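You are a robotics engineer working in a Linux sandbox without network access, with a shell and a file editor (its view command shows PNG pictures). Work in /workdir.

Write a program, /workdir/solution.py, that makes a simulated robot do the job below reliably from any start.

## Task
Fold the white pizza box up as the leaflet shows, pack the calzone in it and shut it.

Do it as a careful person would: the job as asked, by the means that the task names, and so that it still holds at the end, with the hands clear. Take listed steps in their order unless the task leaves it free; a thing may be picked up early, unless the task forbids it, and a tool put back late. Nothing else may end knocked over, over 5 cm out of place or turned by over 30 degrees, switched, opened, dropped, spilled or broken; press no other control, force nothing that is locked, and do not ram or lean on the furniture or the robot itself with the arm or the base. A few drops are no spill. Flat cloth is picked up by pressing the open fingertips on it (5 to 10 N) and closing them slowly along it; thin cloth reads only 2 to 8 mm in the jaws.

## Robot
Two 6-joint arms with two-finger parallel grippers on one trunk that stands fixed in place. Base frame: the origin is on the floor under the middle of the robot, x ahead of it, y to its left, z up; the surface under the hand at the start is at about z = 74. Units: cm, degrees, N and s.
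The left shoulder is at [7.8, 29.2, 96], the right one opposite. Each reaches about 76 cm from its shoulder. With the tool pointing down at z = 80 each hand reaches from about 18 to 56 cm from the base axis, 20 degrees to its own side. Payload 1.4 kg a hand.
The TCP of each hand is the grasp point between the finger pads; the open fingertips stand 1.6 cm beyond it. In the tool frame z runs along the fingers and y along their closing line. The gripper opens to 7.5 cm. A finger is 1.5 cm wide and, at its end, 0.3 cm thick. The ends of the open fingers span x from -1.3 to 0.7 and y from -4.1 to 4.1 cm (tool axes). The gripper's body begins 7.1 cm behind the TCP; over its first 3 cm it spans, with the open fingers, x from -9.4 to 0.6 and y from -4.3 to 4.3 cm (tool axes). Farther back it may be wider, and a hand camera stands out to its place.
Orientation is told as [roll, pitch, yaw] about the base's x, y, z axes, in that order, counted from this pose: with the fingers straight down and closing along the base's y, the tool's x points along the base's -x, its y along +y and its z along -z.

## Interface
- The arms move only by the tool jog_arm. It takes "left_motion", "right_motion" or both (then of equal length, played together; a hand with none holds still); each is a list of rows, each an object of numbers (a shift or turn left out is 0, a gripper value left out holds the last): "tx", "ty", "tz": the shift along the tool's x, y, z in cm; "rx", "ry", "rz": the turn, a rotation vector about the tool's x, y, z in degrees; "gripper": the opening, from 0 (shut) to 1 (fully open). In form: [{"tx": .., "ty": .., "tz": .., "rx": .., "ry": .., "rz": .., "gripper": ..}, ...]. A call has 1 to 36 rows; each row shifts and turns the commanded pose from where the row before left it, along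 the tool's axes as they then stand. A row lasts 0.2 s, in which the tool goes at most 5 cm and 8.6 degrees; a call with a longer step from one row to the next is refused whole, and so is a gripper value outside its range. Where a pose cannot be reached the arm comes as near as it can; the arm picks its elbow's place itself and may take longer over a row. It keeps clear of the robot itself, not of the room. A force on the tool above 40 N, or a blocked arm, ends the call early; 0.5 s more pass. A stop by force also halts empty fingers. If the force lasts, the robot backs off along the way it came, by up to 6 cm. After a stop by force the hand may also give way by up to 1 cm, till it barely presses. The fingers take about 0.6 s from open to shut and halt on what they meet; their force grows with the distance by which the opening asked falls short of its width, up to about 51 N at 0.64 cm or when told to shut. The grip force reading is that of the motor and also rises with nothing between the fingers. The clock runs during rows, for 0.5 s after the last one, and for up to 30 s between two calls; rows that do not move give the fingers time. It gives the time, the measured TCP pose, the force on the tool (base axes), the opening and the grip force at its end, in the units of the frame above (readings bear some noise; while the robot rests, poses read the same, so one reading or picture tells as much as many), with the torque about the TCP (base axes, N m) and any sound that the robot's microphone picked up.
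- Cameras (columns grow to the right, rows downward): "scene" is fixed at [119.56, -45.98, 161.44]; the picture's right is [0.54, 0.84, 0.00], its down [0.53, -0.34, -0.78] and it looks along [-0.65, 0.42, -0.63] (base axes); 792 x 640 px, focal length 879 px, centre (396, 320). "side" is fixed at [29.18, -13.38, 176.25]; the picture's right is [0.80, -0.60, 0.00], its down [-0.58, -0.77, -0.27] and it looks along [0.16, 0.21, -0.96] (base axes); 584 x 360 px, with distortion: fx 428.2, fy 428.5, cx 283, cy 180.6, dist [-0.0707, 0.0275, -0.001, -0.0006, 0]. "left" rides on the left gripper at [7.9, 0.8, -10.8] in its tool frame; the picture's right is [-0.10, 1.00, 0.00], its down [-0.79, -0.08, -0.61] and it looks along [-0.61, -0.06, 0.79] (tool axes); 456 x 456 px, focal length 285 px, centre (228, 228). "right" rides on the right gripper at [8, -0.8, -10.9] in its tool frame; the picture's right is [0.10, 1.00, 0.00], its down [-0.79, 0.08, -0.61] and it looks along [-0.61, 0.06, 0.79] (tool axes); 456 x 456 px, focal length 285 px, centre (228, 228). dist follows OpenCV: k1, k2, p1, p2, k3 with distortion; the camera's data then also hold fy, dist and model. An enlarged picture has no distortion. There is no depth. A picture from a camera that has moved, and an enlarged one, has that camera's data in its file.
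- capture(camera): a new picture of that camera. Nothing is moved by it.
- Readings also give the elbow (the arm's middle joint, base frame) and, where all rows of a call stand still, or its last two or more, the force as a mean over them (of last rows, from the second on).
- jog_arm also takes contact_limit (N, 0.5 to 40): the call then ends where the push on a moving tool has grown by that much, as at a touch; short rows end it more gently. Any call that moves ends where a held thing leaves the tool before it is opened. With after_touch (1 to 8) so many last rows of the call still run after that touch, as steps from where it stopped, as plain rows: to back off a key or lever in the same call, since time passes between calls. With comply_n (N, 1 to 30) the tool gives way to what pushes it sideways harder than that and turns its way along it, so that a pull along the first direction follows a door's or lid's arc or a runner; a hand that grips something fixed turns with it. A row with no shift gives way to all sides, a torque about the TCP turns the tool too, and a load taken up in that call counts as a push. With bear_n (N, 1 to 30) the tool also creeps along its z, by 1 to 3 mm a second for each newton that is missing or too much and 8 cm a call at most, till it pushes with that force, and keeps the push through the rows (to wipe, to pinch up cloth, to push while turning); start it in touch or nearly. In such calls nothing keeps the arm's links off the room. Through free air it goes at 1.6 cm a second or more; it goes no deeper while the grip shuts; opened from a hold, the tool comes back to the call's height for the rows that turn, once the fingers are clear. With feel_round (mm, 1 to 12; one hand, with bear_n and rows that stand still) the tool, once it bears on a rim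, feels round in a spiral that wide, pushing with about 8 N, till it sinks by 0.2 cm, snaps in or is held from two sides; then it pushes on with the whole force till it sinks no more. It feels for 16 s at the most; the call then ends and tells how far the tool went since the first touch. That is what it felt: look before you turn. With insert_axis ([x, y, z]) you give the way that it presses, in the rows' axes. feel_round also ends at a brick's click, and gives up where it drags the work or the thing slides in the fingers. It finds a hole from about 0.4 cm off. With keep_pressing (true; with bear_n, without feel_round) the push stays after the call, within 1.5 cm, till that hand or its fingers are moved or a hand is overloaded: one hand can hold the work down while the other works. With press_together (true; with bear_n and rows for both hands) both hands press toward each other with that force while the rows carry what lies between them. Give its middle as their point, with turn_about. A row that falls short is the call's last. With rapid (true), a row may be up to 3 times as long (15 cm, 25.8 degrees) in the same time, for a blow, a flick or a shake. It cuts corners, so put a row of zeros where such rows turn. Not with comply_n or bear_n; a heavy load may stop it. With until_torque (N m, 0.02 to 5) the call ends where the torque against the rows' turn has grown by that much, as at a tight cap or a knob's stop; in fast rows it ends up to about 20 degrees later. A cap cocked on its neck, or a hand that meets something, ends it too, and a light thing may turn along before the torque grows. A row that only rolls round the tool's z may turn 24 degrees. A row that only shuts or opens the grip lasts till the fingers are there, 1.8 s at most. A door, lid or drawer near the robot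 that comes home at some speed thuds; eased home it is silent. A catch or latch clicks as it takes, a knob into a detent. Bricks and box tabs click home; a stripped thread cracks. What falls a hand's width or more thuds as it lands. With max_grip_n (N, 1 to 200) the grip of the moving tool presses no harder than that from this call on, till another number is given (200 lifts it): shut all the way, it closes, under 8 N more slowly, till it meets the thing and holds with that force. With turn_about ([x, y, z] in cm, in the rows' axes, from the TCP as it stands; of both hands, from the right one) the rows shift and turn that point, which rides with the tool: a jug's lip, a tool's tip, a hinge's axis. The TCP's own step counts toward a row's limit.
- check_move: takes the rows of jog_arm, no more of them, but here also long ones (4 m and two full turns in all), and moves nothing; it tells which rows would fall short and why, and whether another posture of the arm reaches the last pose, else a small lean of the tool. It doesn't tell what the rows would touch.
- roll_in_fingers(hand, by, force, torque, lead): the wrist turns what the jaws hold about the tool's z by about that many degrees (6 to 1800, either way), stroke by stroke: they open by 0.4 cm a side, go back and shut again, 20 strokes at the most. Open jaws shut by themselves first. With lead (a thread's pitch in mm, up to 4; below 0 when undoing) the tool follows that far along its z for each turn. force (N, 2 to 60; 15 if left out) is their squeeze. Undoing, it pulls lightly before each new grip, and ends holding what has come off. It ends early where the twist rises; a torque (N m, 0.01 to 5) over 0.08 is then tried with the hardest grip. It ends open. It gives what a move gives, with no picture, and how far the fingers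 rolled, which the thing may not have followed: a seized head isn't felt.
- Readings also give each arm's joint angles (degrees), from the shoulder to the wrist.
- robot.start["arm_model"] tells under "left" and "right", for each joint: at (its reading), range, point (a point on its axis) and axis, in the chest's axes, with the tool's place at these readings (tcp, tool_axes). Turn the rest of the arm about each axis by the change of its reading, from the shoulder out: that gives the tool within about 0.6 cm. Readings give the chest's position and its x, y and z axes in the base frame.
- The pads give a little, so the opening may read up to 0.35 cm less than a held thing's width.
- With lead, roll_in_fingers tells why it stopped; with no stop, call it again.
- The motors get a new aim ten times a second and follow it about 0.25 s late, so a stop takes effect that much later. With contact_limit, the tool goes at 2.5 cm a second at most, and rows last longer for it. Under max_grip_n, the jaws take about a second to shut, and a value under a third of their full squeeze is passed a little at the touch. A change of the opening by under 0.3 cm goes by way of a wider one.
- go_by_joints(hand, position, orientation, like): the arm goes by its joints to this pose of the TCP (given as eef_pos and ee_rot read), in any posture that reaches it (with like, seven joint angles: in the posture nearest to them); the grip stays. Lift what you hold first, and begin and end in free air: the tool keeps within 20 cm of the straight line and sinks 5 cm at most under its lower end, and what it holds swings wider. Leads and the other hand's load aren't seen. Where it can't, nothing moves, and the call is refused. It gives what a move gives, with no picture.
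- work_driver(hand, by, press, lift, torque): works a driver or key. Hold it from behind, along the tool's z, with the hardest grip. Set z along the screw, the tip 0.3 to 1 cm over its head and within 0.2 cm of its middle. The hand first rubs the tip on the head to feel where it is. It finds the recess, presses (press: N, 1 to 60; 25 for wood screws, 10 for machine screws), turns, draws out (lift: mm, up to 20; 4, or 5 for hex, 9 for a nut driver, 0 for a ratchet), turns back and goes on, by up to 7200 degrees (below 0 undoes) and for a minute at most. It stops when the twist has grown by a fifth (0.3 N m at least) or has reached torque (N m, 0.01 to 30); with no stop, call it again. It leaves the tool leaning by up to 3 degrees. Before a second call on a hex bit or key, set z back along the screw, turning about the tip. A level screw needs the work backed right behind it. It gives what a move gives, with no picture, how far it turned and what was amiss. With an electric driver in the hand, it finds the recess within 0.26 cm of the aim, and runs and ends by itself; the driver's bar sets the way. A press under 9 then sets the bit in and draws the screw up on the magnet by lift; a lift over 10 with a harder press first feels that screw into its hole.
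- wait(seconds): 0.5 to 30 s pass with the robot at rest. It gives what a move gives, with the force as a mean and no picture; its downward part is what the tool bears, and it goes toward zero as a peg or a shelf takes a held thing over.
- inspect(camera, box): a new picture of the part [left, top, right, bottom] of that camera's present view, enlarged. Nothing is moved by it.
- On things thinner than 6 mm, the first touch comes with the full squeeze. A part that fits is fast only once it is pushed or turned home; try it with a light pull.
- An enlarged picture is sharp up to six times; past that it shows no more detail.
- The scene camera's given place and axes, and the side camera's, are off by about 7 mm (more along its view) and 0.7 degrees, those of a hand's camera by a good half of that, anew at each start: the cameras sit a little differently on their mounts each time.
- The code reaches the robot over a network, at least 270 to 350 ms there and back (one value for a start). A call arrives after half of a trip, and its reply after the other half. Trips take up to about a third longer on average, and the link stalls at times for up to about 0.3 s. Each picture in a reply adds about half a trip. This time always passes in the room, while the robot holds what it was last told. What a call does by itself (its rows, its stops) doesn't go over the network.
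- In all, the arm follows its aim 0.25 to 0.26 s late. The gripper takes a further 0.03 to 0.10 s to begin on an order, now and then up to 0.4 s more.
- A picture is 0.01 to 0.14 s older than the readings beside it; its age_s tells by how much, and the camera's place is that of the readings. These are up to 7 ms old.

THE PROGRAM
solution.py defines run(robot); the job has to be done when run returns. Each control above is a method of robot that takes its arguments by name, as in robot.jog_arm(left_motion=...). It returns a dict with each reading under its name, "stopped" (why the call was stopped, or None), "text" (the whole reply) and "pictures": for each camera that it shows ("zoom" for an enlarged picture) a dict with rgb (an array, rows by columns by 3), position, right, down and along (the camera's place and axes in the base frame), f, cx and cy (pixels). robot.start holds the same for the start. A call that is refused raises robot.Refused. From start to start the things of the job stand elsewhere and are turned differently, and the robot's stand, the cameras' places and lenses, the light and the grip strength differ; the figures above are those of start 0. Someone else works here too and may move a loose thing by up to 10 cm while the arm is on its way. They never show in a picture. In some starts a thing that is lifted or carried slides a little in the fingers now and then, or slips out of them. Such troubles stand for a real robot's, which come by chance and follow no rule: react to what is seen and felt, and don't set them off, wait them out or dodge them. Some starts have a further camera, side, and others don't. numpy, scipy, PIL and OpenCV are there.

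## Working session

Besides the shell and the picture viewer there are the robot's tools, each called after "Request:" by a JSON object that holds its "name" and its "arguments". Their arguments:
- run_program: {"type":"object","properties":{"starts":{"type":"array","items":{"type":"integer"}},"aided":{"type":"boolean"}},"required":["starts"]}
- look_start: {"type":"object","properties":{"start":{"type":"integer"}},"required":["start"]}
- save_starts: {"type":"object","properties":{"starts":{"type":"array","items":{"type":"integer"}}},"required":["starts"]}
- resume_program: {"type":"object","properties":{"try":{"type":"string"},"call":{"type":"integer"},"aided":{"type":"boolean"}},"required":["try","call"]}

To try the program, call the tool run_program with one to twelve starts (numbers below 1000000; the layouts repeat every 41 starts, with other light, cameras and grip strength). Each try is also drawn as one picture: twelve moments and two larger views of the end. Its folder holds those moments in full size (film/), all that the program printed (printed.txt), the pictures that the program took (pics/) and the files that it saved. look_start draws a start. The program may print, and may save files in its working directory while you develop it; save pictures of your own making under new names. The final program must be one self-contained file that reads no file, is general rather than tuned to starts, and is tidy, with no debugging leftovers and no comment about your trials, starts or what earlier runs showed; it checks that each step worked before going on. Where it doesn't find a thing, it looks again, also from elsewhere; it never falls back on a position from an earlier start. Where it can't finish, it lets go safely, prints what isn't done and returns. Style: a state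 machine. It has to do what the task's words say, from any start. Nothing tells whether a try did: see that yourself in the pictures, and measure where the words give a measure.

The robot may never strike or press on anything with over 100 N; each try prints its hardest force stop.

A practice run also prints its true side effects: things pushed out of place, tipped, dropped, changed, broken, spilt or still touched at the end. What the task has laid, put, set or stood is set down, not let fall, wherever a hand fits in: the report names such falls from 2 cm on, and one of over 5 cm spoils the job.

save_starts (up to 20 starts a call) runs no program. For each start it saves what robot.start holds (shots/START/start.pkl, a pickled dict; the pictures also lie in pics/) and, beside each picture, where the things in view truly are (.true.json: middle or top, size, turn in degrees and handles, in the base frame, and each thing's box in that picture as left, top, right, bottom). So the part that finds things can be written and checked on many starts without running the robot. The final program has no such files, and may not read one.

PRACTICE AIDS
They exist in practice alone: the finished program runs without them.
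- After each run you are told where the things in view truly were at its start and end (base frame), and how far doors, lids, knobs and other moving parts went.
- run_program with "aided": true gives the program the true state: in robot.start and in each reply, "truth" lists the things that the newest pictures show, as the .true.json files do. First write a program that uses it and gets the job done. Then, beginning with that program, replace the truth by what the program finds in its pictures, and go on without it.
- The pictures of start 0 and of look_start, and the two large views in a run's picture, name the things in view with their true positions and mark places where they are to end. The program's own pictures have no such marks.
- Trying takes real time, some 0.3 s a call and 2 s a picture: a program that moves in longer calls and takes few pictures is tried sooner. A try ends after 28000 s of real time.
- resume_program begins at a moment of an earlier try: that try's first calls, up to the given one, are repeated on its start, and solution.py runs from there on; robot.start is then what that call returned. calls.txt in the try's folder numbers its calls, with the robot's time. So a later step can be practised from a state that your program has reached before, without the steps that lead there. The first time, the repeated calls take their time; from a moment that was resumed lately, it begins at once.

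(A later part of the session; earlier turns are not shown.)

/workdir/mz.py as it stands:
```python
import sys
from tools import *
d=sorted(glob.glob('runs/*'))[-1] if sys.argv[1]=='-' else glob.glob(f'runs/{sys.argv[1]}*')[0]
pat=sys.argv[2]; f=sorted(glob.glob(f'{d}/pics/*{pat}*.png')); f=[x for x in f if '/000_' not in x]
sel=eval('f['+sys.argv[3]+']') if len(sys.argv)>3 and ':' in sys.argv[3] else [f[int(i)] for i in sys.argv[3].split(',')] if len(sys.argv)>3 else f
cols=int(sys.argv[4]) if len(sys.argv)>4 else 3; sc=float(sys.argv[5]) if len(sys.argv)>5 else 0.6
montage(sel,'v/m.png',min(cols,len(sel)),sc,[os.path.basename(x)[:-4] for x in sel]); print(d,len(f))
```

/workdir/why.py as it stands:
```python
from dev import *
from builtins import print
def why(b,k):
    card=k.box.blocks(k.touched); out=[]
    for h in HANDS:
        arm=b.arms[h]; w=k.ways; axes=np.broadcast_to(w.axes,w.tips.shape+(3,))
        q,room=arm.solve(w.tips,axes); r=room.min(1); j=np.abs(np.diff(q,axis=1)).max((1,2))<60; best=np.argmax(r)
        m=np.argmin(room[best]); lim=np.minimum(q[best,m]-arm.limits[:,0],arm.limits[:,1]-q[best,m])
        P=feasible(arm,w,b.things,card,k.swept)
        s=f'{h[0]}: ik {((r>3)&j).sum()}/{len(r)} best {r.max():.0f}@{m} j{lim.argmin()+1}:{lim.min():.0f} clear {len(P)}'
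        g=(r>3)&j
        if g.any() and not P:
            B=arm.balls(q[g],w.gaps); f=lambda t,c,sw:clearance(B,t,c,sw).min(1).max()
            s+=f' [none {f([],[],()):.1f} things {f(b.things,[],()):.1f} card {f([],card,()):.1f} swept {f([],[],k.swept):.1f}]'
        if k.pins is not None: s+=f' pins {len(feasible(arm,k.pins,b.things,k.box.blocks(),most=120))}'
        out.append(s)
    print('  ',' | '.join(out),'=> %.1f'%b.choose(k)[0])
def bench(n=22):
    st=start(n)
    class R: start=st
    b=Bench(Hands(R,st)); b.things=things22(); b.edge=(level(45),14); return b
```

```bash
cd /workdir && ./lg | sed 's/fw=90 wt=7[89] iw=10[01]//; s/[lr]s=89//g; s/[lr]fe=90//g; s/lbe=91//'; python3 mz.py - zoom : 3 0.6
```

```text
/workdir/runs/070_start22
#621 t1358   box(49.3,6.2,38.8,0)  bw=14 l=-3 lf=62  llw=93    rlw=86
   left cost 0.9 z [-0.09 -0.57 -0.82] x [-0.88 -0.34  0.33] pin (array([  0.  , -13.78,  12.  ]), array([ 0.66,  0.26, -0.71]))
#642 t1392 top l tip(0.0 -2.8 11.8) goal(0.0 -2.8 11.8) F(-2 3 1) g0.0 box(49.5,5.9,39.0,0)  bw=90 l=64 lf=63  llw=93    rlw=87
#645 k0 at [49.5, 5.9, 74.1] tip [ -0.1 -11.4   6.6] lag [ 0.1 -0.1  0.3]  
#649 k1 at [49.5, 5.9, 74.1] tip [-0.1 -9.7  6.3] lag [ 0.2 -0.2  0.6] lf=66 
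#653 k2 at [49.4, 5.9, 74.1] tip [-0.2 -8.6  5.8] lag [0.4 0.  1.1] lf=82 
#657 k3 at [49.4, 6.0, 74.1] tip [-0.2 -7.5  6.1] lag [ 0.4 -0.1  0.8] lf=101 
#662 k4 at [50.0, 5.8, 74.1] tip [-0.3 -7.1  5.7] lag [0.6 0.  1.1] l=65 lf=105 
#666 k5 at [50.0, 5.8, 74.1] tip [-0.3 -7.   5.4] lag [ 0.7 -0.1  1.3] l=69 lf=110 
#670 k6 at [50.0, 5.8, 74.1] tip [ 0.1 -7.   6. ] lag [ 0.3 -0.3  0.6] bw=90 l=75 lf=117 
#674 k7 at [49.8, 6.2, 74.2] tip [ 0.4 -8.2  6.3] lag [0.1 0.  0.3] bw=87 l=84 lf=92 lbe=89 rbe=89 
#677 k8 at [49.7, 6.3, 74.1] tip [  0.9 -10.8   7. ] lag [-0.1 -0.3  0.2]  
#679 k9 at [49.7, 6.3, 74.1] tip [  1.  -12.2   7.7] lag [-0.1 -0.4  0.3] l=88 lf=90 
#681 k10 at [49.6, 6.4, 74.1] tip [  1.  -13.3   8.9] lag [ 0.1 -0.4  1.1] bw=88 l=94 lf=86 
#683 k11 at [49.5, 6.4, 74.1] tip [  1.2 -13.5  10.9] lag [ 0.1 -0.3  1.1]  
#685 t1454 end  box(49.5,6.4,32.3,0)  bw=88 l=94 lf=85 ls=90 llw=92  lbe=90 rs=90 rlw=88 rbe=90
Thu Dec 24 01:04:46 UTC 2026
runs/070_start22 3
```

```bash
cd /workdir; ls; wc -l src/*.py dev.py vis.py a2.py tools.py why.py; cat mk.py; cat solution.py
```

```text
__pycache__
a1.py
a2.py
a3.py
cm.pkl
core.py
dev.py
fit22.pkl
kin.py
lay.py
lg
lib.py
mk.py
mz.py
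o.py
o1.txt
o2.py
o2.txt
pics
runs
s36.py
shots
solution.py
src
start0
t1.py
t2.py
t3.py
t4.py
t5.py
t6.py
t7.py
t8.py
tools.py
v
vis.py
why.py
   78 src/a_base.py
  146 src/b_arm.py
  108 src/c_box.py
  136 src/d_hands.py
  183 src/e_plan.py
  254 src/f_work.py
  302 src/g_folds.py
  103 dev.py
   86 vis.py
   31 a2.py
   45 tools.py
   21 why.py
 1493 total
import glob
open('/workdir/core.py','w').write(''.join(open(f).read() for f in sorted(glob.glob('/workdir/src/*.py'))))
import sys; sys.path.insert(0,'/workdir')
from dev import *
def run(robot):
    b=Dev(robot,base=620); H=b.hands; b.things=things22()[:3]
    try:
        b.arr(lambda box:[shut(box)]); b.shut()
    except Trouble as e: print('TROUBLE',e)
```

```bash
cd /workdir; cat src/a_base.py src/b_arm.py src/c_box.py
```

```text
"""Folds the pizza box as the leaflet shows, packs the calzone in it and shuts it."""
import itertools
from collections import namedtuple
from functools import cached_property

import cv2
import numpy as np
from scipy.optimize import least_squares
from scipy.spatial.transform import Rotation

TABLE = 74.0
X, Y, Z = np.eye(3)
HANDS = ('left', 'right')
OTHER = {'left': 'right', 'right': 'left'}


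class Trouble(Exception):
    """A step could not be carried out as planned."""


# ---------------------------------------------------------------- geometry

def unit(v):
    v = np.asarray(v, float)
    return v / (np.linalg.norm(v, axis=-1, keepdims=True) + 1e-12)


def sin(degrees):
    return np.sin(np.radians(degrees))


def cos(degrees):
    return np.cos(np.radians(degrees))


def bearing(v):
    return np.degrees(np.arctan2(v[..., 1], v[..., 0]))


def level(degrees):
    """The level unit vector with this bearing."""
    return np.stack([cos(degrees), sin(degrees), np.zeros(np.shape(degrees))], -1)


def wrap(degrees, period=360):
    return (degrees + period / 2) % period - period / 2


def turn(axis, degrees):
    """Rotation matrices about one axis, for one angle or an array of them."""
    x, y, z = unit(axis)
    cross = np.array([[0, -z, y], [z, 0, -x], [-y, x, 0]])
    degrees = np.asarray(degrees, float)[..., None, None]
    return np.eye(3) + sin(degrees) * cross + (1 - cos(degrees)) * (cross @ cross)


def from_vector(degrees):
    return Rotation.from_rotvec(np.radians(degrees)).as_matrix()


def to_vector(matrix):
    return np.degrees(Rotation.from_matrix(matrix).as_rotvec())


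def apply(matrix, v):
    return (matrix @ np.asarray(v, float)[..., None])[..., 0]


def inverse(matrix):
    return np.swapaxes(matrix, -1, -2)


def tool(along, closing):
    """Tool axes with the fingers along one direction, closing as nearly as possible along another."""
    z = unit(along)
    x = unit(np.cross(closing, z))
    z = np.broadcast_to(z, x.shape)
    return np.stack([x, np.cross(z, x), z], -1)


# ---------------------------------------------------------------- the arms

JOINTS = [0, 1, 3, 4, 5, 6]
MIDDLE = np.array([0, 0, 0, 0, 90.0, 0])
DOWN = np.diag([-1.0, 1.0, -1.0])
TIP = 1.6
NO_FORCE = np.zeros(3)
JAWS = 7.5
STIFFNESS = np.array([75, 75, 75, 13, 12, 10.0])
# Balls (x, y, z, radius) round the hand, in tool axes from the middle between the fingertips.
FINGER = np.array([(-0.2, 0, -0.6, 0.6), (-0.8, 0.2, -2.2, 1.2), (-1.7, 0.5, -4.4, 2.0), (-1.2, 0.8, -7.2, 1.8),
                   (-4.6, 0.8, -7.2, 1.8)])
PALM = np.array([(-1.6, 3.0, -10.3, 2.4), (-1.6, -3.0, -10.3, 2.4), (-7.2, 3.0, -10.3, 2.4), (-7.2, -3.0, -10.3, 2.4),
                 (-4.4, 0, -12.0, 3.6), (-4.4, 0, -17.5, 3.6), (1.5, 0, -14.5, 1.3), (4.8, 0, -14.0, 1.3),
                 (8.6, 0, -13.2, 2.2)])
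LINK_RADII = np.array([4.5, 3.8, 4.6, 3.2, 3.2, 3.2, 3.2, 3.6, 4.4, 3.4, 3.4, 3.4, 3.4])
RADII = np.r_[FINGER[:, 3], FINGER[:, 3], PALM[:, 3], LINK_RADII]
FINGER_BALLS = 2 * len(FINGER)


def hand_balls(tip, axes, gap):
    half = np.asarray(gap, float)[..., None, None] / 2 * Y
    finger = FINGER[:, :3] + half
    return tip[..., None, :] + np.concatenate([finger, finger * [1, -1, 1], PALM[:, :3] + 0 * half], -2) @ inverse(axes)


class Arm:
    """Kinematics of one arm. A pose is the point between the fingertips and the tool's axes."""

    def __init__(self, start, hand):
        self.name, model = hand, start['arm_model'][hand]
        mirror = np.sign(model['axis'][0][2])
        self.signs = np.array([mirror, 1, 1, 1, mirror, mirror])
        at = self.angles(model['at'])
        points = np.array(model['point'])[JOINTS] + start['chest position']
        self.limits = np.sort([self.angles(end) for end in np.transpose(model['range'])], 0).T
        self.foot = points[0] * [1, 1, 0]
        flat = (points - self.foot) @ turn(Z, at[0])
        upper, fore = flat[2] - flat[1], flat[3] - flat[2]
        self.shoulder = flat[1] * [1, 0, 1]
        self.upper, self.fore = np.linalg.norm(upper), np.linalg.norm(fore)
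        self.bend = np.degrees(np.arctan2(fore[0], fore[2])) - at[1] - at[2]
        pitch = at[1:4].sum()
        down = np.array([sin(pitch), 0, cos(pitch)])
        self.neck = (flat[4] - flat[3]) @ down
        wrist = points[3] + self.neck * apply(turn(Z, at[0]), down)
        self.hand = np.array(model['tool_axes']) @ (np.add(model['tcp'], start['chest position']) - wrist) + TIP * Z
        self.offsets, self.sag = np.zeros(6), np.zeros(6)

    def angles(self, reading):
        """Joint readings, counted the same way round on both arms."""
        return MIDDLE + self.signs * (np.array(reading, float)[JOINTS] - MIDDLE)

    def chain(self, q):
        """Points on the six joint axes, the axes, and the pose."""
        q = np.asarray(q, float)
        out, side = level(q[..., 0]), level(q[..., 0] + 90)

        def ray(angle):
            return out * sin(angle)[..., None] + Z * cos(angle)[..., None]

        pitch = q[..., 1:4].sum(-1)
        shoulder = self.foot + out * self.shoulder[0] + Z * self.shoulder[2]
        elbow = shoulder + self.upper * ray(q[..., 1])
        neck = elbow + self.fore * ray(q[..., 1] + q[..., 2] + self.bend)
        wrist = neck + self.neck * ray(pitch)
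        axes = turn(Z, q[..., 0]) @ turn(Y, pitch - 180) @ turn(X, 90 - q[..., 4]) @ turn(Z, -q[..., 5]) @ DOWN
        points = np.stack([self.foot + 0 * out, shoulder, elbow, neck, wrist, wrist], -2)
        lines = np.stack([Z + 0 * out, side, side, side, ray(pitch + 90), axes[..., 2]], -2)
        return points, lines, wrist + apply(axes, self.hand), axes

    def pose(self, q):
        return self.chain(q)[2:]

    def solve(self, tip, axes):
        """Joint angles for poses, and how many degrees they keep from the nearest limit."""
        wrist = tip - apply(axes, self.hand) - self.foot
        q1 = bearing(wrist)
        local = turn(Z, -q1) @ axes @ DOWN
        pitch = 180 + np.degrees(np.arctan2(local[..., 0, 2], local[..., 2, 2]))
        q5 = 90 + np.degrees(np.arcsin(np.clip(local[..., 1, 2], -1, 1)))
        q6 = -np.degrees(np.arctan2(local[..., 1, 0], local[..., 1, 1]))
        out = np.hypot(wrist[..., 0], wrist[..., 1]) - self.shoulder[0] - self.neck * sin(pitch)
        up = wrist[..., 2] - self.shoulder[2] - self.neck * cos(pitch)
        stretch = (out ** 2 + up ** 2 - self.upper ** 2 - self.fore ** 2) / (2 * self.upper * self.fore)
        elbow = np.degrees(np.arccos(np.clip(stretch, -1, 1)))
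        q2 = np.degrees(np.arctan2(out, up) - np.arctan2(self.fore * sin(elbow), self.upper + self.fore * cos(elbow)))
        q3 = elbow - self.bend
        q = np.stack(np.broadcast_arrays(q1, q2, q3, pitch - q2 - q3, q5, q6), -1)
        room = np.minimum(q - self.limits[:, 0], self.limits[:, 1] - q).min(-1)
        return q, np.minimum(room, (elbow - 22) / 2 - 100 * np.maximum(stretch - 1, 0))

    def balls(self, q, gap=0.0):
        """Middles of the balls that enclose the arm; their radii are RADII."""
        points, lines, tip, axes = self.chain(q)
        shoulder, elbow, neck, wrist = (points[..., k, :] for k in range(1, 5))
        fore = unit(neck - elbow)
        crook = neck - self.fore * cos(self.bend) * (
            fore * cos(self.bend) - np.cross(lines[..., 2, :], fore) * sin(self.bend))
        links = [wrist - 6.0 * lines[..., 4, :], (neck + wrist) / 2 - 4.0 * lines[..., 4, :]]
        links += [neck + (crook - neck) * share for share in (0, 0.2, 0.4, 0.6, 0.8, 1.0)]
        links += [elbow + (shoulder - elbow) * share for share in (0, 0.2, 0.4, 0.6, 0.8)]
        return np.concatenate([hand_balls(tip, axes, gap), np.stack(links, -2)], -2)

    def load(self, q):
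        """Torque of the arm's own weight on each joint, N m."""
        points, lines, tip, axes = self.chain(q)
        middles = [(points[..., 1, :] + points[..., 2, :]) / 2, (points[..., 2, :] + points[..., 3, :]) / 2,
                   points[..., 4, :], points[..., 4, :], tip + apply(axes, [-4, 0, -12.6])]
        total = 0
        for link, (mass, middle) in enumerate(zip((1.3, 0.9, 0.4, 0.4, 0.75), middles), 1):
            torque = np.sum(lines * np.cross(middle[..., None, :] - points, -0.0981 * mass * Z), -1)
            total = total + torque * (np.arange(6) <= link)
        return total

    def error(self, q):
        """True joint angles less those that the motors read."""
        return self.offsets + self.sag * self.load(q)

    def levers(self, q):
        """How far the fingertips move for a turn of each joint, cm per radian."""
        points, lines, tip, _ = self.chain(q)
        return np.cross(lines, tip[..., None, :] - points)

    def give(self, q):
        """How far a force moves the fingertips, cm per N."""
        levers = self.levers(q)
        return levers.T @ (levers / STIFFNESS[:, None]) / 100

    def told(self, q, force=NO_FORCE):
        """The joint angles to ask for, so that the arm truly stands at these and presses with this force."""
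        bend = np.degrees(apply(self.levers(q), force) / 100 / STIFFNESS)
        return np.clip(q - self.error(q) + bend, *self.limits.T)

    def shells(self, q, gap, force=NO_FORCE):
        """The arm's balls where they truly are, and where the robot's own guard takes them to be."""
        return np.stack([self.balls(q, gap), self.balls(self.told(q, force), gap)], -3)


def arm_gap(these, those, radii=RADII):
    """The least distance between two arms' shells; leading dimensions broadcast."""
    these, those = (np.float32(shells - [30, 0, 95]) for shells in (these, those))
    squares = (these ** 2).sum(-1)[..., None] + (those ** 2).sum(-1)[..., None, :] - 2 * these @ inverse(those)
    return (np.sqrt(np.abs(squares)) - np.float32(radii[:, None] + radii)).min((-1, -2, -3))


# ---------------------------------------------------------------- the box

CARD = 0.3
SIDES = {'left': -1, 'right': 1}
ENDS = {'front': -1, 'back': 1}
# A panel hangs on its parent at a point, reaches out from it in a direction and has an outline. All are
# given in the flat blank: from the middle of the base, u to the right and v toward the lid.
Panel = namedtuple('Panel', 'parent hinge out outline')
Block = namedtuple('Block', 'middle axes half')


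def blank_panels():
    def whole(half):
        return half + [(-u, v) for u, v in reversed(half)]

    panels = {
        'base': Panel(None, (0, 0), (0, -1), whole([(8.65, -9.15), (8.65, 9.15)])),
        'front wall': Panel('base', (0, -9.15), (0, -1), whole([(8.82, -14.46), (8.82, -9.15)])),
        'wall top': Panel('front wall', (0, -14.46), (0, -1), whole([(8.42, -15.12), (8.42, -14.46)])),
        'inner wall': Panel('wall top', (0, -15.12), (0, -1), whole(
            [(3.0, -20.37), (3.25, -20.7), (6.3, -20.7), (6.55, -20.37), (8.13, -20.37), (8.42, -15.12)])),
        'back wall': Panel('base', (0, 9.15), (0, 1), whole([(8.7, 9.15), (8.7, 14.46)])),
        'lid': Panel('back wall', (0, 14.46), (0, 1), whole([(8.33, 14.46), (8.33, 31.79)])),
        'lid flap': Panel('lid', (0, 31.79), (0, 1), whole([(7.7, 31.85), (6.56, 36.25)]))}
    wing = [(8.2, 15.0), (9.03, 15.15), (10.07, 15.83), (11.03, 16.94), (11.9, 18.4), (12.74, 19.95), (12.74, 29.4),
            (8.2, 31.2)]
    ear = [(9.05, 8.82), (13.83, 8.82), (13.83, 12.8), (12.85, 14.8), (9.05, 14.8)]
    for side, s in SIDES.items():
        panels[f'{side} side'] = Panel('base', (8.65 * s, 0), (s, 0),
                                       [(8.65 * s, -8.9), (13.98 * s, -8.9), (13.98 * s, 8.9), (8.65 * s, 8.9)][::s])
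        panels[f'{side} lid wing'] = Panel('lid', (8.2 * s, 24.5), (s, 0), [(u * s, v) for u, v in wing][::s])
        for end, e in ENDS.items():
            panels[f'{side} {end} ear'] = Panel(f'{side} side', (8.65 * s, 8.82 * e), (0, e),
                                                [(u * s, v * e) for u, v in ear][::s * e])
    return {name: Panel(p.parent, np.r_[p.hinge, 0.0], np.r_[p.out, 0.0], np.array([(u, v, 0) for u, v in p.outline]))
            for name, p in panels.items()}


PANELS = blank_panels()


def width(name):
    """How far a panel reaches from its crease."""
    panel = PANELS[name]
    return ((panel.outline - panel.hinge) @ panel.out).max()


def carried_by(name):
    """A panel and all that hang on it."""
    return [name] + [other for child, p in PANELS.items() if p.parent == name for other in carried_by(child)]


class Box:
    """Where the box lies, and by how many degrees each crease is folded."""

    def __init__(self, middle, yaw, angles=None):
        self.middle, self.yaw = np.array([middle[0], middle[1], TABLE]), float(yaw)
        self.angles = {**dict.fromkeys(PANELS, 0.0), **(angles or {})}
        self.axes = turn(Z, yaw)
        self.u, self.v = self.axes[:, 0], self.axes[:, 1]
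        self.frames = {'base': (self.axes, self.middle + Z * CARD / 2)}

    def folded(self, angles):
        return Box(self.middle, self.yaw, {**self.angles, **angles})

    def toward(self, other, share):
        """The box on its way to the place of another."""
        return Box(self.middle + (other.middle - self.middle) * share, self.yaw + (other.yaw - self.yaw) * share,
                   self.angles)

    def rim(self):
        """Points all along the panels' edges."""
        outlines = [self.outline(name) for name in PANELS]
        return np.concatenate([np.linspace(a, b, int(np.linalg.norm(b - a) / 2.5) + 1, endpoint=False)
                               for outline in outlines for a, b in zip(outline, np.roll(outline, 1, 0))])

    def at(self, u, v, height=0.0):
        return self.middle + apply(self.axes, np.stack(np.broadcast_arrays(u, v, height), -1))

    def frame(self, name):
        """The turn and the shift that take a panel's middle plane from the flat blank to the room."""
        if name not in self.frames:
            panel = PANELS[name]
            axes, shift = self.frame(panel.parent)
            fold = turn((panel.out[1], -panel.out[0], 0), self.angles[name])
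            self.frames[name] = axes @ fold, shift + axes @ (panel.hinge - fold @ panel.hinge)
        return self.frames[name]

    def crease(self, name):
        """A point on a panel's crease, the way it points when flat, and the way it folds."""
        axes, shift = self.frame(PANELS[name].parent)
        return shift + axes @ PANELS[name].hinge, axes @ PANELS[name].out, axes[:, 2]

    def outline(self, name):
        axes, shift = self.frame(name)
        return shift + PANELS[name].outline @ axes.T

    def blocks(self, without=()):
        """The panels that stand off the table, as things to keep clear of."""
        blocks = []
        for name, panel in PANELS.items():
            if name not in without and self.outline(name)[:, 2].max() > TABLE + 1.8:
                axes, shift = self.frame(name)
                low, high = panel.outline.min(0), panel.outline.max(0)
                blocks.append(Block(shift + axes @ (low + high) / 2, axes, (high - low + Z * CARD) / 2))
        return blocks
```

```bash
cd /workdir; cat src/d_hands.py src/e_plan.py
```

```text
# ---------------------------------------------------------------- moving the hands

# The point between the fingertips, the tool's axes, the opening and the force to press with.
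Pose = namedtuple('Pose', 'tip axes gap force')
FULL_GRIP = 200
SLIPPED = 'left the tool'


def between(a, b, share):
    axes = a.axes @ from_vector(to_vector(a.axes.T @ b.axes) * share)
    return Pose(a.tip + (b.tip - a.tip) * share, axes, b.gap, a.force + (b.force - a.force) * share)


def tcp(tip, axes):
    return tip - TIP * axes[..., 2]


class Hands:
    """Takes the fingertips along paths in the room, allowing for the arms' errors and their give."""

    def __init__(self, robot, start):
        self.robot, self.reply = robot, robot.start
        self.arms = {hand: Arm(start, hand) for hand in HANDS}
        self.aim, self.goal = {}, {}
        for hand in HANDS:
            self.settle(hand, self.opening(hand))

    def note(self, reply):
        if 'left_joint angles' in reply:
            self.reply = reply
        return reply

    def read(self, hand):
        return self.arms[hand].angles(self.reply[f'{hand}_joint angles'])

    def joints(self, hand):
        return self.read(hand) + self.arms[hand].error(self.read(hand))

    def pose(self, hand):
        return self.arms[hand].pose(self.joints(hand))

    def opening(self, hand):
        return self.reply[f'{hand}_grip_width']

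    def shells(self, hand):
        return self.arms[hand].shells(self.joints(hand), self.opening(hand), self.goal[hand].force)

    def settle(self, hand, gap=None):
        """Take the place where a free hand has come to rest as the one that it is told to be at."""
        self.aim[hand] = self.arms[hand].pose(self.read(hand))
        self.goal[hand] = Pose(*self.pose(hand), self.goal[hand].gap if gap is None else gap, NO_FORCE)

    def wait(self, seconds):
        for part in np.diff(np.r_[np.arange(0, seconds, 30), seconds]):
            self.note(self.robot.wait(seconds=float(max(part, 0.5))))

    def play(self, paths, pace=3.0, **options):
        """Take one hand or both through lists of poses, at up to pace cm a row. Tells why they stopped short."""
        last = {hand: self.goal[hand] for hand in paths}
        steps = {hand: [] for hand in paths}
        for poses in zip(*paths.values()):
            count = max(self.rows_for(last[hand], pose, pace) for hand, pose in zip(paths, poses))
            for hand, pose in zip(paths, poses):
                steps[hand] += [between(last[hand], pose, k / count) for k in range(1, count + 1)]
                last[hand] = pose
        rows = self.rows(steps)
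        self.goal.update(last)
        for first in range(0, len(rows[next(iter(rows))]), 36):
            reply = self.note(self.robot.jog_arm(
                **{f'{hand}_motion': rows[hand][first:first + 36] for hand in rows}, **options))
            trouble = reply['stopped'] or ('out of reach' if 'out of reach' in reply['text'] else None)
            if trouble:
                for hand in paths:
                    self.settle(hand, self.opening(hand))
                return trouble
        return None

    def move(self, hand, path, pace=3.0, **options):
        trouble = self.play({hand: path}, pace, **options)
        if trouble and SLIPPED in trouble:
            trouble = self.play({hand: path[-1:]}, pace, **options)
        if trouble and SLIPPED not in trouble:
            raise Trouble(f'the {hand} hand was stopped: {trouble}')

    def track(self, paths, most=8.0, pace=1.5, free=NO_FORCE, **options):
        """Follow paths against a load, pushing the harder (by up to most N) the more the fingertips lag.

        Along the direction free the paths' own force is kept. Gives each hand's lag at the end.
        """
        across = np.eye(3) - np.outer(free, free)
        extra, lags = dict.fromkeys(paths, NO_FORCE), {}
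        for poses in zip(*paths.values()):
            for _ in range(3):
                trouble = self.play({hand: [pose._replace(force=pose.force + extra[hand])]
                                     for hand, pose in zip(paths, poses)}, pace, **options)
                if trouble and SLIPPED not in trouble:
                    raise Trouble(f'a hand was stopped: {trouble}')
                for hand, pose in zip(paths, poses):
                    lags[hand] = across @ (pose.tip - self.pose(hand)[0])
                    push = extra[hand] + 0.7 * np.linalg.solve(self.arms[hand].give(self.joints(hand)), lags[hand])
                    push = across @ push
                    extra[hand] = push * min(1, most / (np.linalg.norm(push) + 1e-9))
                self.trace(poses, lags, extra)
                if max(np.linalg.norm(lag) for lag in lags.values()) < 0.55:
                    break
        return lags

    def trace(self, poses, lags, extra):
        pass

    @staticmethod
    def rows_for(a, b, pace):
        shift = max(np.linalg.norm(b.tip - a.tip), np.linalg.norm(tcp(b.tip, b.axes) - tcp(a.tip, a.axes)))
        swing = np.linalg.norm(to_vector(a.axes.T @ b.axes))
        return int(max(shift / pace, swing / min(8, 3.5 * pace), np.linalg.norm(b.force - a.force) / 4)) + 1

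    def command(self, hand, pose):
        arm = self.arms[hand]
        return Pose(*arm.pose(arm.told(arm.solve(pose.tip, pose.axes)[0], pose.force)), pose.gap, NO_FORCE)

    def rows(self, steps):
        rows = {hand: [] for hand in steps}
        aims = {hand: [self.command(hand, pose) for pose in poses] for hand, poses in steps.items()}
        for poses in zip(*aims.values()):
            begin = {hand: Pose(*self.aim[hand], 0, NO_FORCE) for hand in steps}
            count = max(self.rows_for(begin[hand], pose, 4.8) for hand, pose in zip(steps, poses))
            for hand, pose in zip(steps, poses):
                for k in range(1, count + 1):
                    (tip, axes), new = self.aim[hand], between(begin[hand], pose, k / count)
                    step = np.r_[axes.T @ (tcp(new.tip, new.axes) - tcp(tip, axes)), to_vector(axes.T @ new.axes),
                                 np.clip(pose.gap / JAWS, 0, 1)]
                    rows[hand].append(dict(zip(('tx', 'ty', 'tz', 'rx', 'ry', 'rz', 'gripper'), step.round(4).tolist())))
                    self.aim[hand] = new.tip, new.axes
        return rows


# ---------------------------------------------------------------- planning

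BEAM = Block(np.array([2.3, 0, 82.0]), np.eye(3), np.array([14.3, 43, 3.0]))
MAST = Block(np.array([-1.0, 0, 110.0]), np.eye(3), np.array([5, 5, 25.0]))
COLUMN = 8.5
ARM_ROOM = 1.5
ON_HAND = FINGER_BALLS + len(PALM)
# Ways to do one stroke: tips[way, moment], axes[way, moment], gaps[moment], forces[moment] and cost[way].
Ways = namedtuple('Ways', 'tips axes gaps forces cost')
BULKY = FINGER_BALLS + np.array([4, 5, 8, 9, 10, 11, 13])


class Plan:
    """One of the ways, as one arm would take it."""

    def __init__(self, cost, arm, ways, q, balls):
        self.cost, self.arm, self.hand, self.ways, self.q, self.balls = cost, arm, arm.name, ways, q, balls

    @cached_property
    def path(self):
        return [Pose(*pose) for pose in zip(*self.arm.pose(self.q), self.ways.gaps, self.ways.forces)]

    @cached_property
    def shells(self):
        return self.arm.shells(self.q, self.ways.gaps, self.ways.forces)


def block_gap(points, blocks):
    """The distance of each point from the nearest block."""
    gap = np.full(points.shape[:-1], 99.0)
    for block in blocks:
        beyond = np.abs((points - block.middle) @ block.axes) - block.half
        gap = np.minimum(gap, np.linalg.norm(np.maximum(beyond, 0), axis=-1) + np.minimum(beyond.max(-1), 0))
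    return gap


def trunk_gap(balls):
    return (block_gap(balls, [BEAM, MAST]) - RADII - 1.0)[..., :-2].min(-1)


def clearance(balls, things, card, swept=()):
    """By how much an arm has more room than it needs: from the robot, the table, other things and the card.

    The fingers alone may come near the swept card.
    """
    room = np.minimum(block_gap(balls, card), block_gap(balls, things) - 1.0) - RADII
    room = np.minimum(room, trunk_gap(balls)[..., None])
    body = np.minimum(block_gap(balls, swept), balls[..., 2] - TABLE) - RADII - 0.4
    own = np.linalg.norm(balls[..., :ON_HAND, None, :] - balls[..., None, -7:, :], axis=-1) - RADII[:ON_HAND, None]
    return np.minimum(np.minimum(room.min(-1), body[..., FINGER_BALLS:].min(-1)), own.min((-1, -2)) - 5.5)


def clear_of(ways, cards, spare=0.3):
    """Those of the ways on which the hand stays clear of the card, which is given as blocks for each moment."""
    axes = np.broadcast_to(ways.axes, ways.tips.shape + (3,))
    balls = hand_balls(ways.tips, axes, ways.gaps)
    room = np.min([(block_gap(balls[:, k], card) - RADII[:ON_HAND]).min(-1) for k, card in enumerate(cards)], 0)
    good = room > spare
    return ways._replace(tips=ways.tips[good], axes=axes[good], cost=(ways.cost + np.maximum(1.3 - room, 0) ** 2)[good])


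def leaning(toward, degrees):
    """The fingers' direction when their tips lean from straight down toward a level direction."""
    degrees = np.asarray(degrees, float)[..., None]
    return -Z * cos(degrees) + toward * sin(degrees)


def attitudes(leans, bearings=12, rolls=12):
    """Tool axes that lean by these angles to all sides, rolled all the way round."""
    pointing = [leaning(level(b), lean) for lean in leans for b in np.arange(0, 360, 360 / bearings if lean else 360)]
    return tool(np.array(pointing)[:, None], level(np.arange(0, 360, 360 / rolls))).reshape(-1, 3, 3)


def lean_of(axes):
    return np.degrees(np.arccos(np.clip(-axes[..., 2, 2], -1, 1)))


def bulge(axes, direction):
    """How far the end of the shut fingers stands out from its middle in a direction."""
    x, y, _ = np.moveaxis(np.abs(apply(inverse(axes), direction)), -1, 0)
    return 0.75 * x + 0.3 * y


def overhang(axes, direction):
    """By how many degrees the flank of the shut fingers that faces this way draws back from their tip."""
    edges = unit([(0, 0.25, -1), (0, -0.25, -1), (-0.84, 0.25, -1), (-0.84, -0.25, -1)])
    return -np.degrees(np.arcsin((apply(inverse(axes), direction) @ edges.T).max(-1)))


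def feasible(arm, ways, things, card, swept=(), most=40):
    """The best ways that one arm can take, as plans."""
    q, room = arm.solve(ways.tips, np.broadcast_to(ways.axes, ways.tips.shape + (3,)))
    room = np.where(np.abs(np.diff(q, axis=1)).max((1, 2), initial=0) < 60, room.min(1), -1)
    cost = ways.cost + 0.02 * np.maximum(14 - room, 0) ** 2
    good = np.flatnonzero(room > 3)
    good = good[np.argsort(cost[good])][:max(400, most)]
    balls = arm.balls(q[good], ways.gaps)
    clear = clearance(balls, things, card, swept).min(1, initial=9)
    told = arm.balls(arm.told(q[good][clear > 0], ways.forces), ways.gaps)
    clear[clear > 0] = np.minimum(clear[clear > 0], trunk_gap(told).min(1, initial=9) - 0.5)
    cost = cost[good] + 0.4 * np.maximum(1.5 - clear, 0) ** 2
    return [Plan(cost[k], arm, ways, q[good[k]], balls[k]) for k in np.argsort(cost) if clear[k] > 0][:most]


def crowding(gaps):
    """The cost of two arms coming this near."""
    return np.where(gaps > ARM_ROOM, 0.25 * np.maximum(4.5 - gaps, 0) ** 2, np.inf)


def best_pair(these, those, moments, extra=0.0):
    """The best two plans, one from each list, that keep the arms apart; the second's moments match the first's."""
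    best = (np.inf, None, None)
    if not these or not those:
        return best
    a, b = (np.array([plan.balls[:, None, BULKY] for plan in plans]) for plans in (these, those))
    costs = np.add.outer([plan.cost for plan in these], [plan.cost for plan in those]) + extra
    rough = np.min([arm_gap(a[:, None, k], b[:, moments[k]], RADII[BULKY])
                    for k in np.linspace(0, len(moments) - 1, 5).round().astype(int)], 0)
    least = costs + crowding(rough)
    for i, j in zip(*np.unravel_index(np.argsort(least, None)[:150], least.shape)):
        if least[i, j] + 0.3 >= best[0]:
            break
        cost = costs[i, j] + crowding(arm_gap(these[i].shells, those[j].shells[moments]).min())
        if cost < best[0]:
            best = (cost, these[i], those[j])
    return best


def route(arm, begin, end, gap, things, card, other):
    """Joint angles that lead from one posture to another with room to spare, or None."""
    def legs(a, b):
        return a[..., None, :] + (b - a)[..., None, :] * np.linspace(0, 1, 14)[:, None]

    def room(q):
        shells = arm.shells(q, gap)
        balls = shells[..., 0, :, :]
        return np.min([clearance(balls, things, card), trunk_gap(shells[..., 1, :, :]),
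                       arm_gap(shells, other) - ARM_ROOM, balls[..., :FINGER_BALLS, 2].min(-1) - TABLE - 1], 0)

    def free(a, b):
        a, b = np.broadcast_arrays(a, b)
        q = legs(a, b)
        tips = arm.pose(q)[0]
        need = 3.0
        for place, spare in zip(places, spares):
            need = np.minimum(need, spare - 0.3 + 0.3 * np.linalg.norm(tips - place, axis=-1))
        return (room(q) >= need).all(-1)

    places, spares = arm.pose(np.array([begin, end]))[0], room(np.array([begin, end]))
    if spares[1] < -1:
        return None
    if free(begin, end):
        return [end]
    random = np.random.default_rng(0)
    for spread in (12, 25, 45):
        stops = begin + (end - begin) * random.uniform(-0.1, 1.1, (160, 1)) + random.normal(0, spread, (160, 6))
        stops = np.clip(stops - [0, spread / 2, 0, 0, 0, 0], *(arm.limits + [8, -8]).T)
        stops[:, 2] = np.maximum(stops[:, 2], 25)
        stops = stops[room(stops) > 3]
        stops = stops[np.argsort(np.linalg.norm(stops - begin, axis=1) + np.linalg.norm(stops - end, axis=1))][:70]
        out, home = free(begin, stops), free(stops, end)
        if (out & home).any():
            return [stops[out & home][0], end]
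        for first in stops[out][:6]:
            onward = stops[home][:12][free(first, stops[home][:12])]
            if len(onward):
                return [first, onward[0], end]
    return None


def leaflet_blocks(middle, yaw):
    """The leaflet's leaning sheet and the prop behind it."""
    axes, foot = turn(Z, yaw), np.r_[middle[:2], TABLE]
    return [Block(foot + axes @ [0, -2.5, 13.2], axes @ turn(X, -27), np.array([21, 0.4, 14.9])),
            Block(foot + axes @ [0, 4.8, 8], axes, np.array([21, 4.9, 8]))]


def board_blocks(middle, yaw):
    """The serving board, and the calzone however it lies on it."""
    axes, foot = turn(Z, yaw), np.r_[middle[:2], TABLE]
    return [Block(foot, axes, np.array([10, 6, 1.2])), Block(foot, axes, np.array([6, 5, 4.2]))]
```

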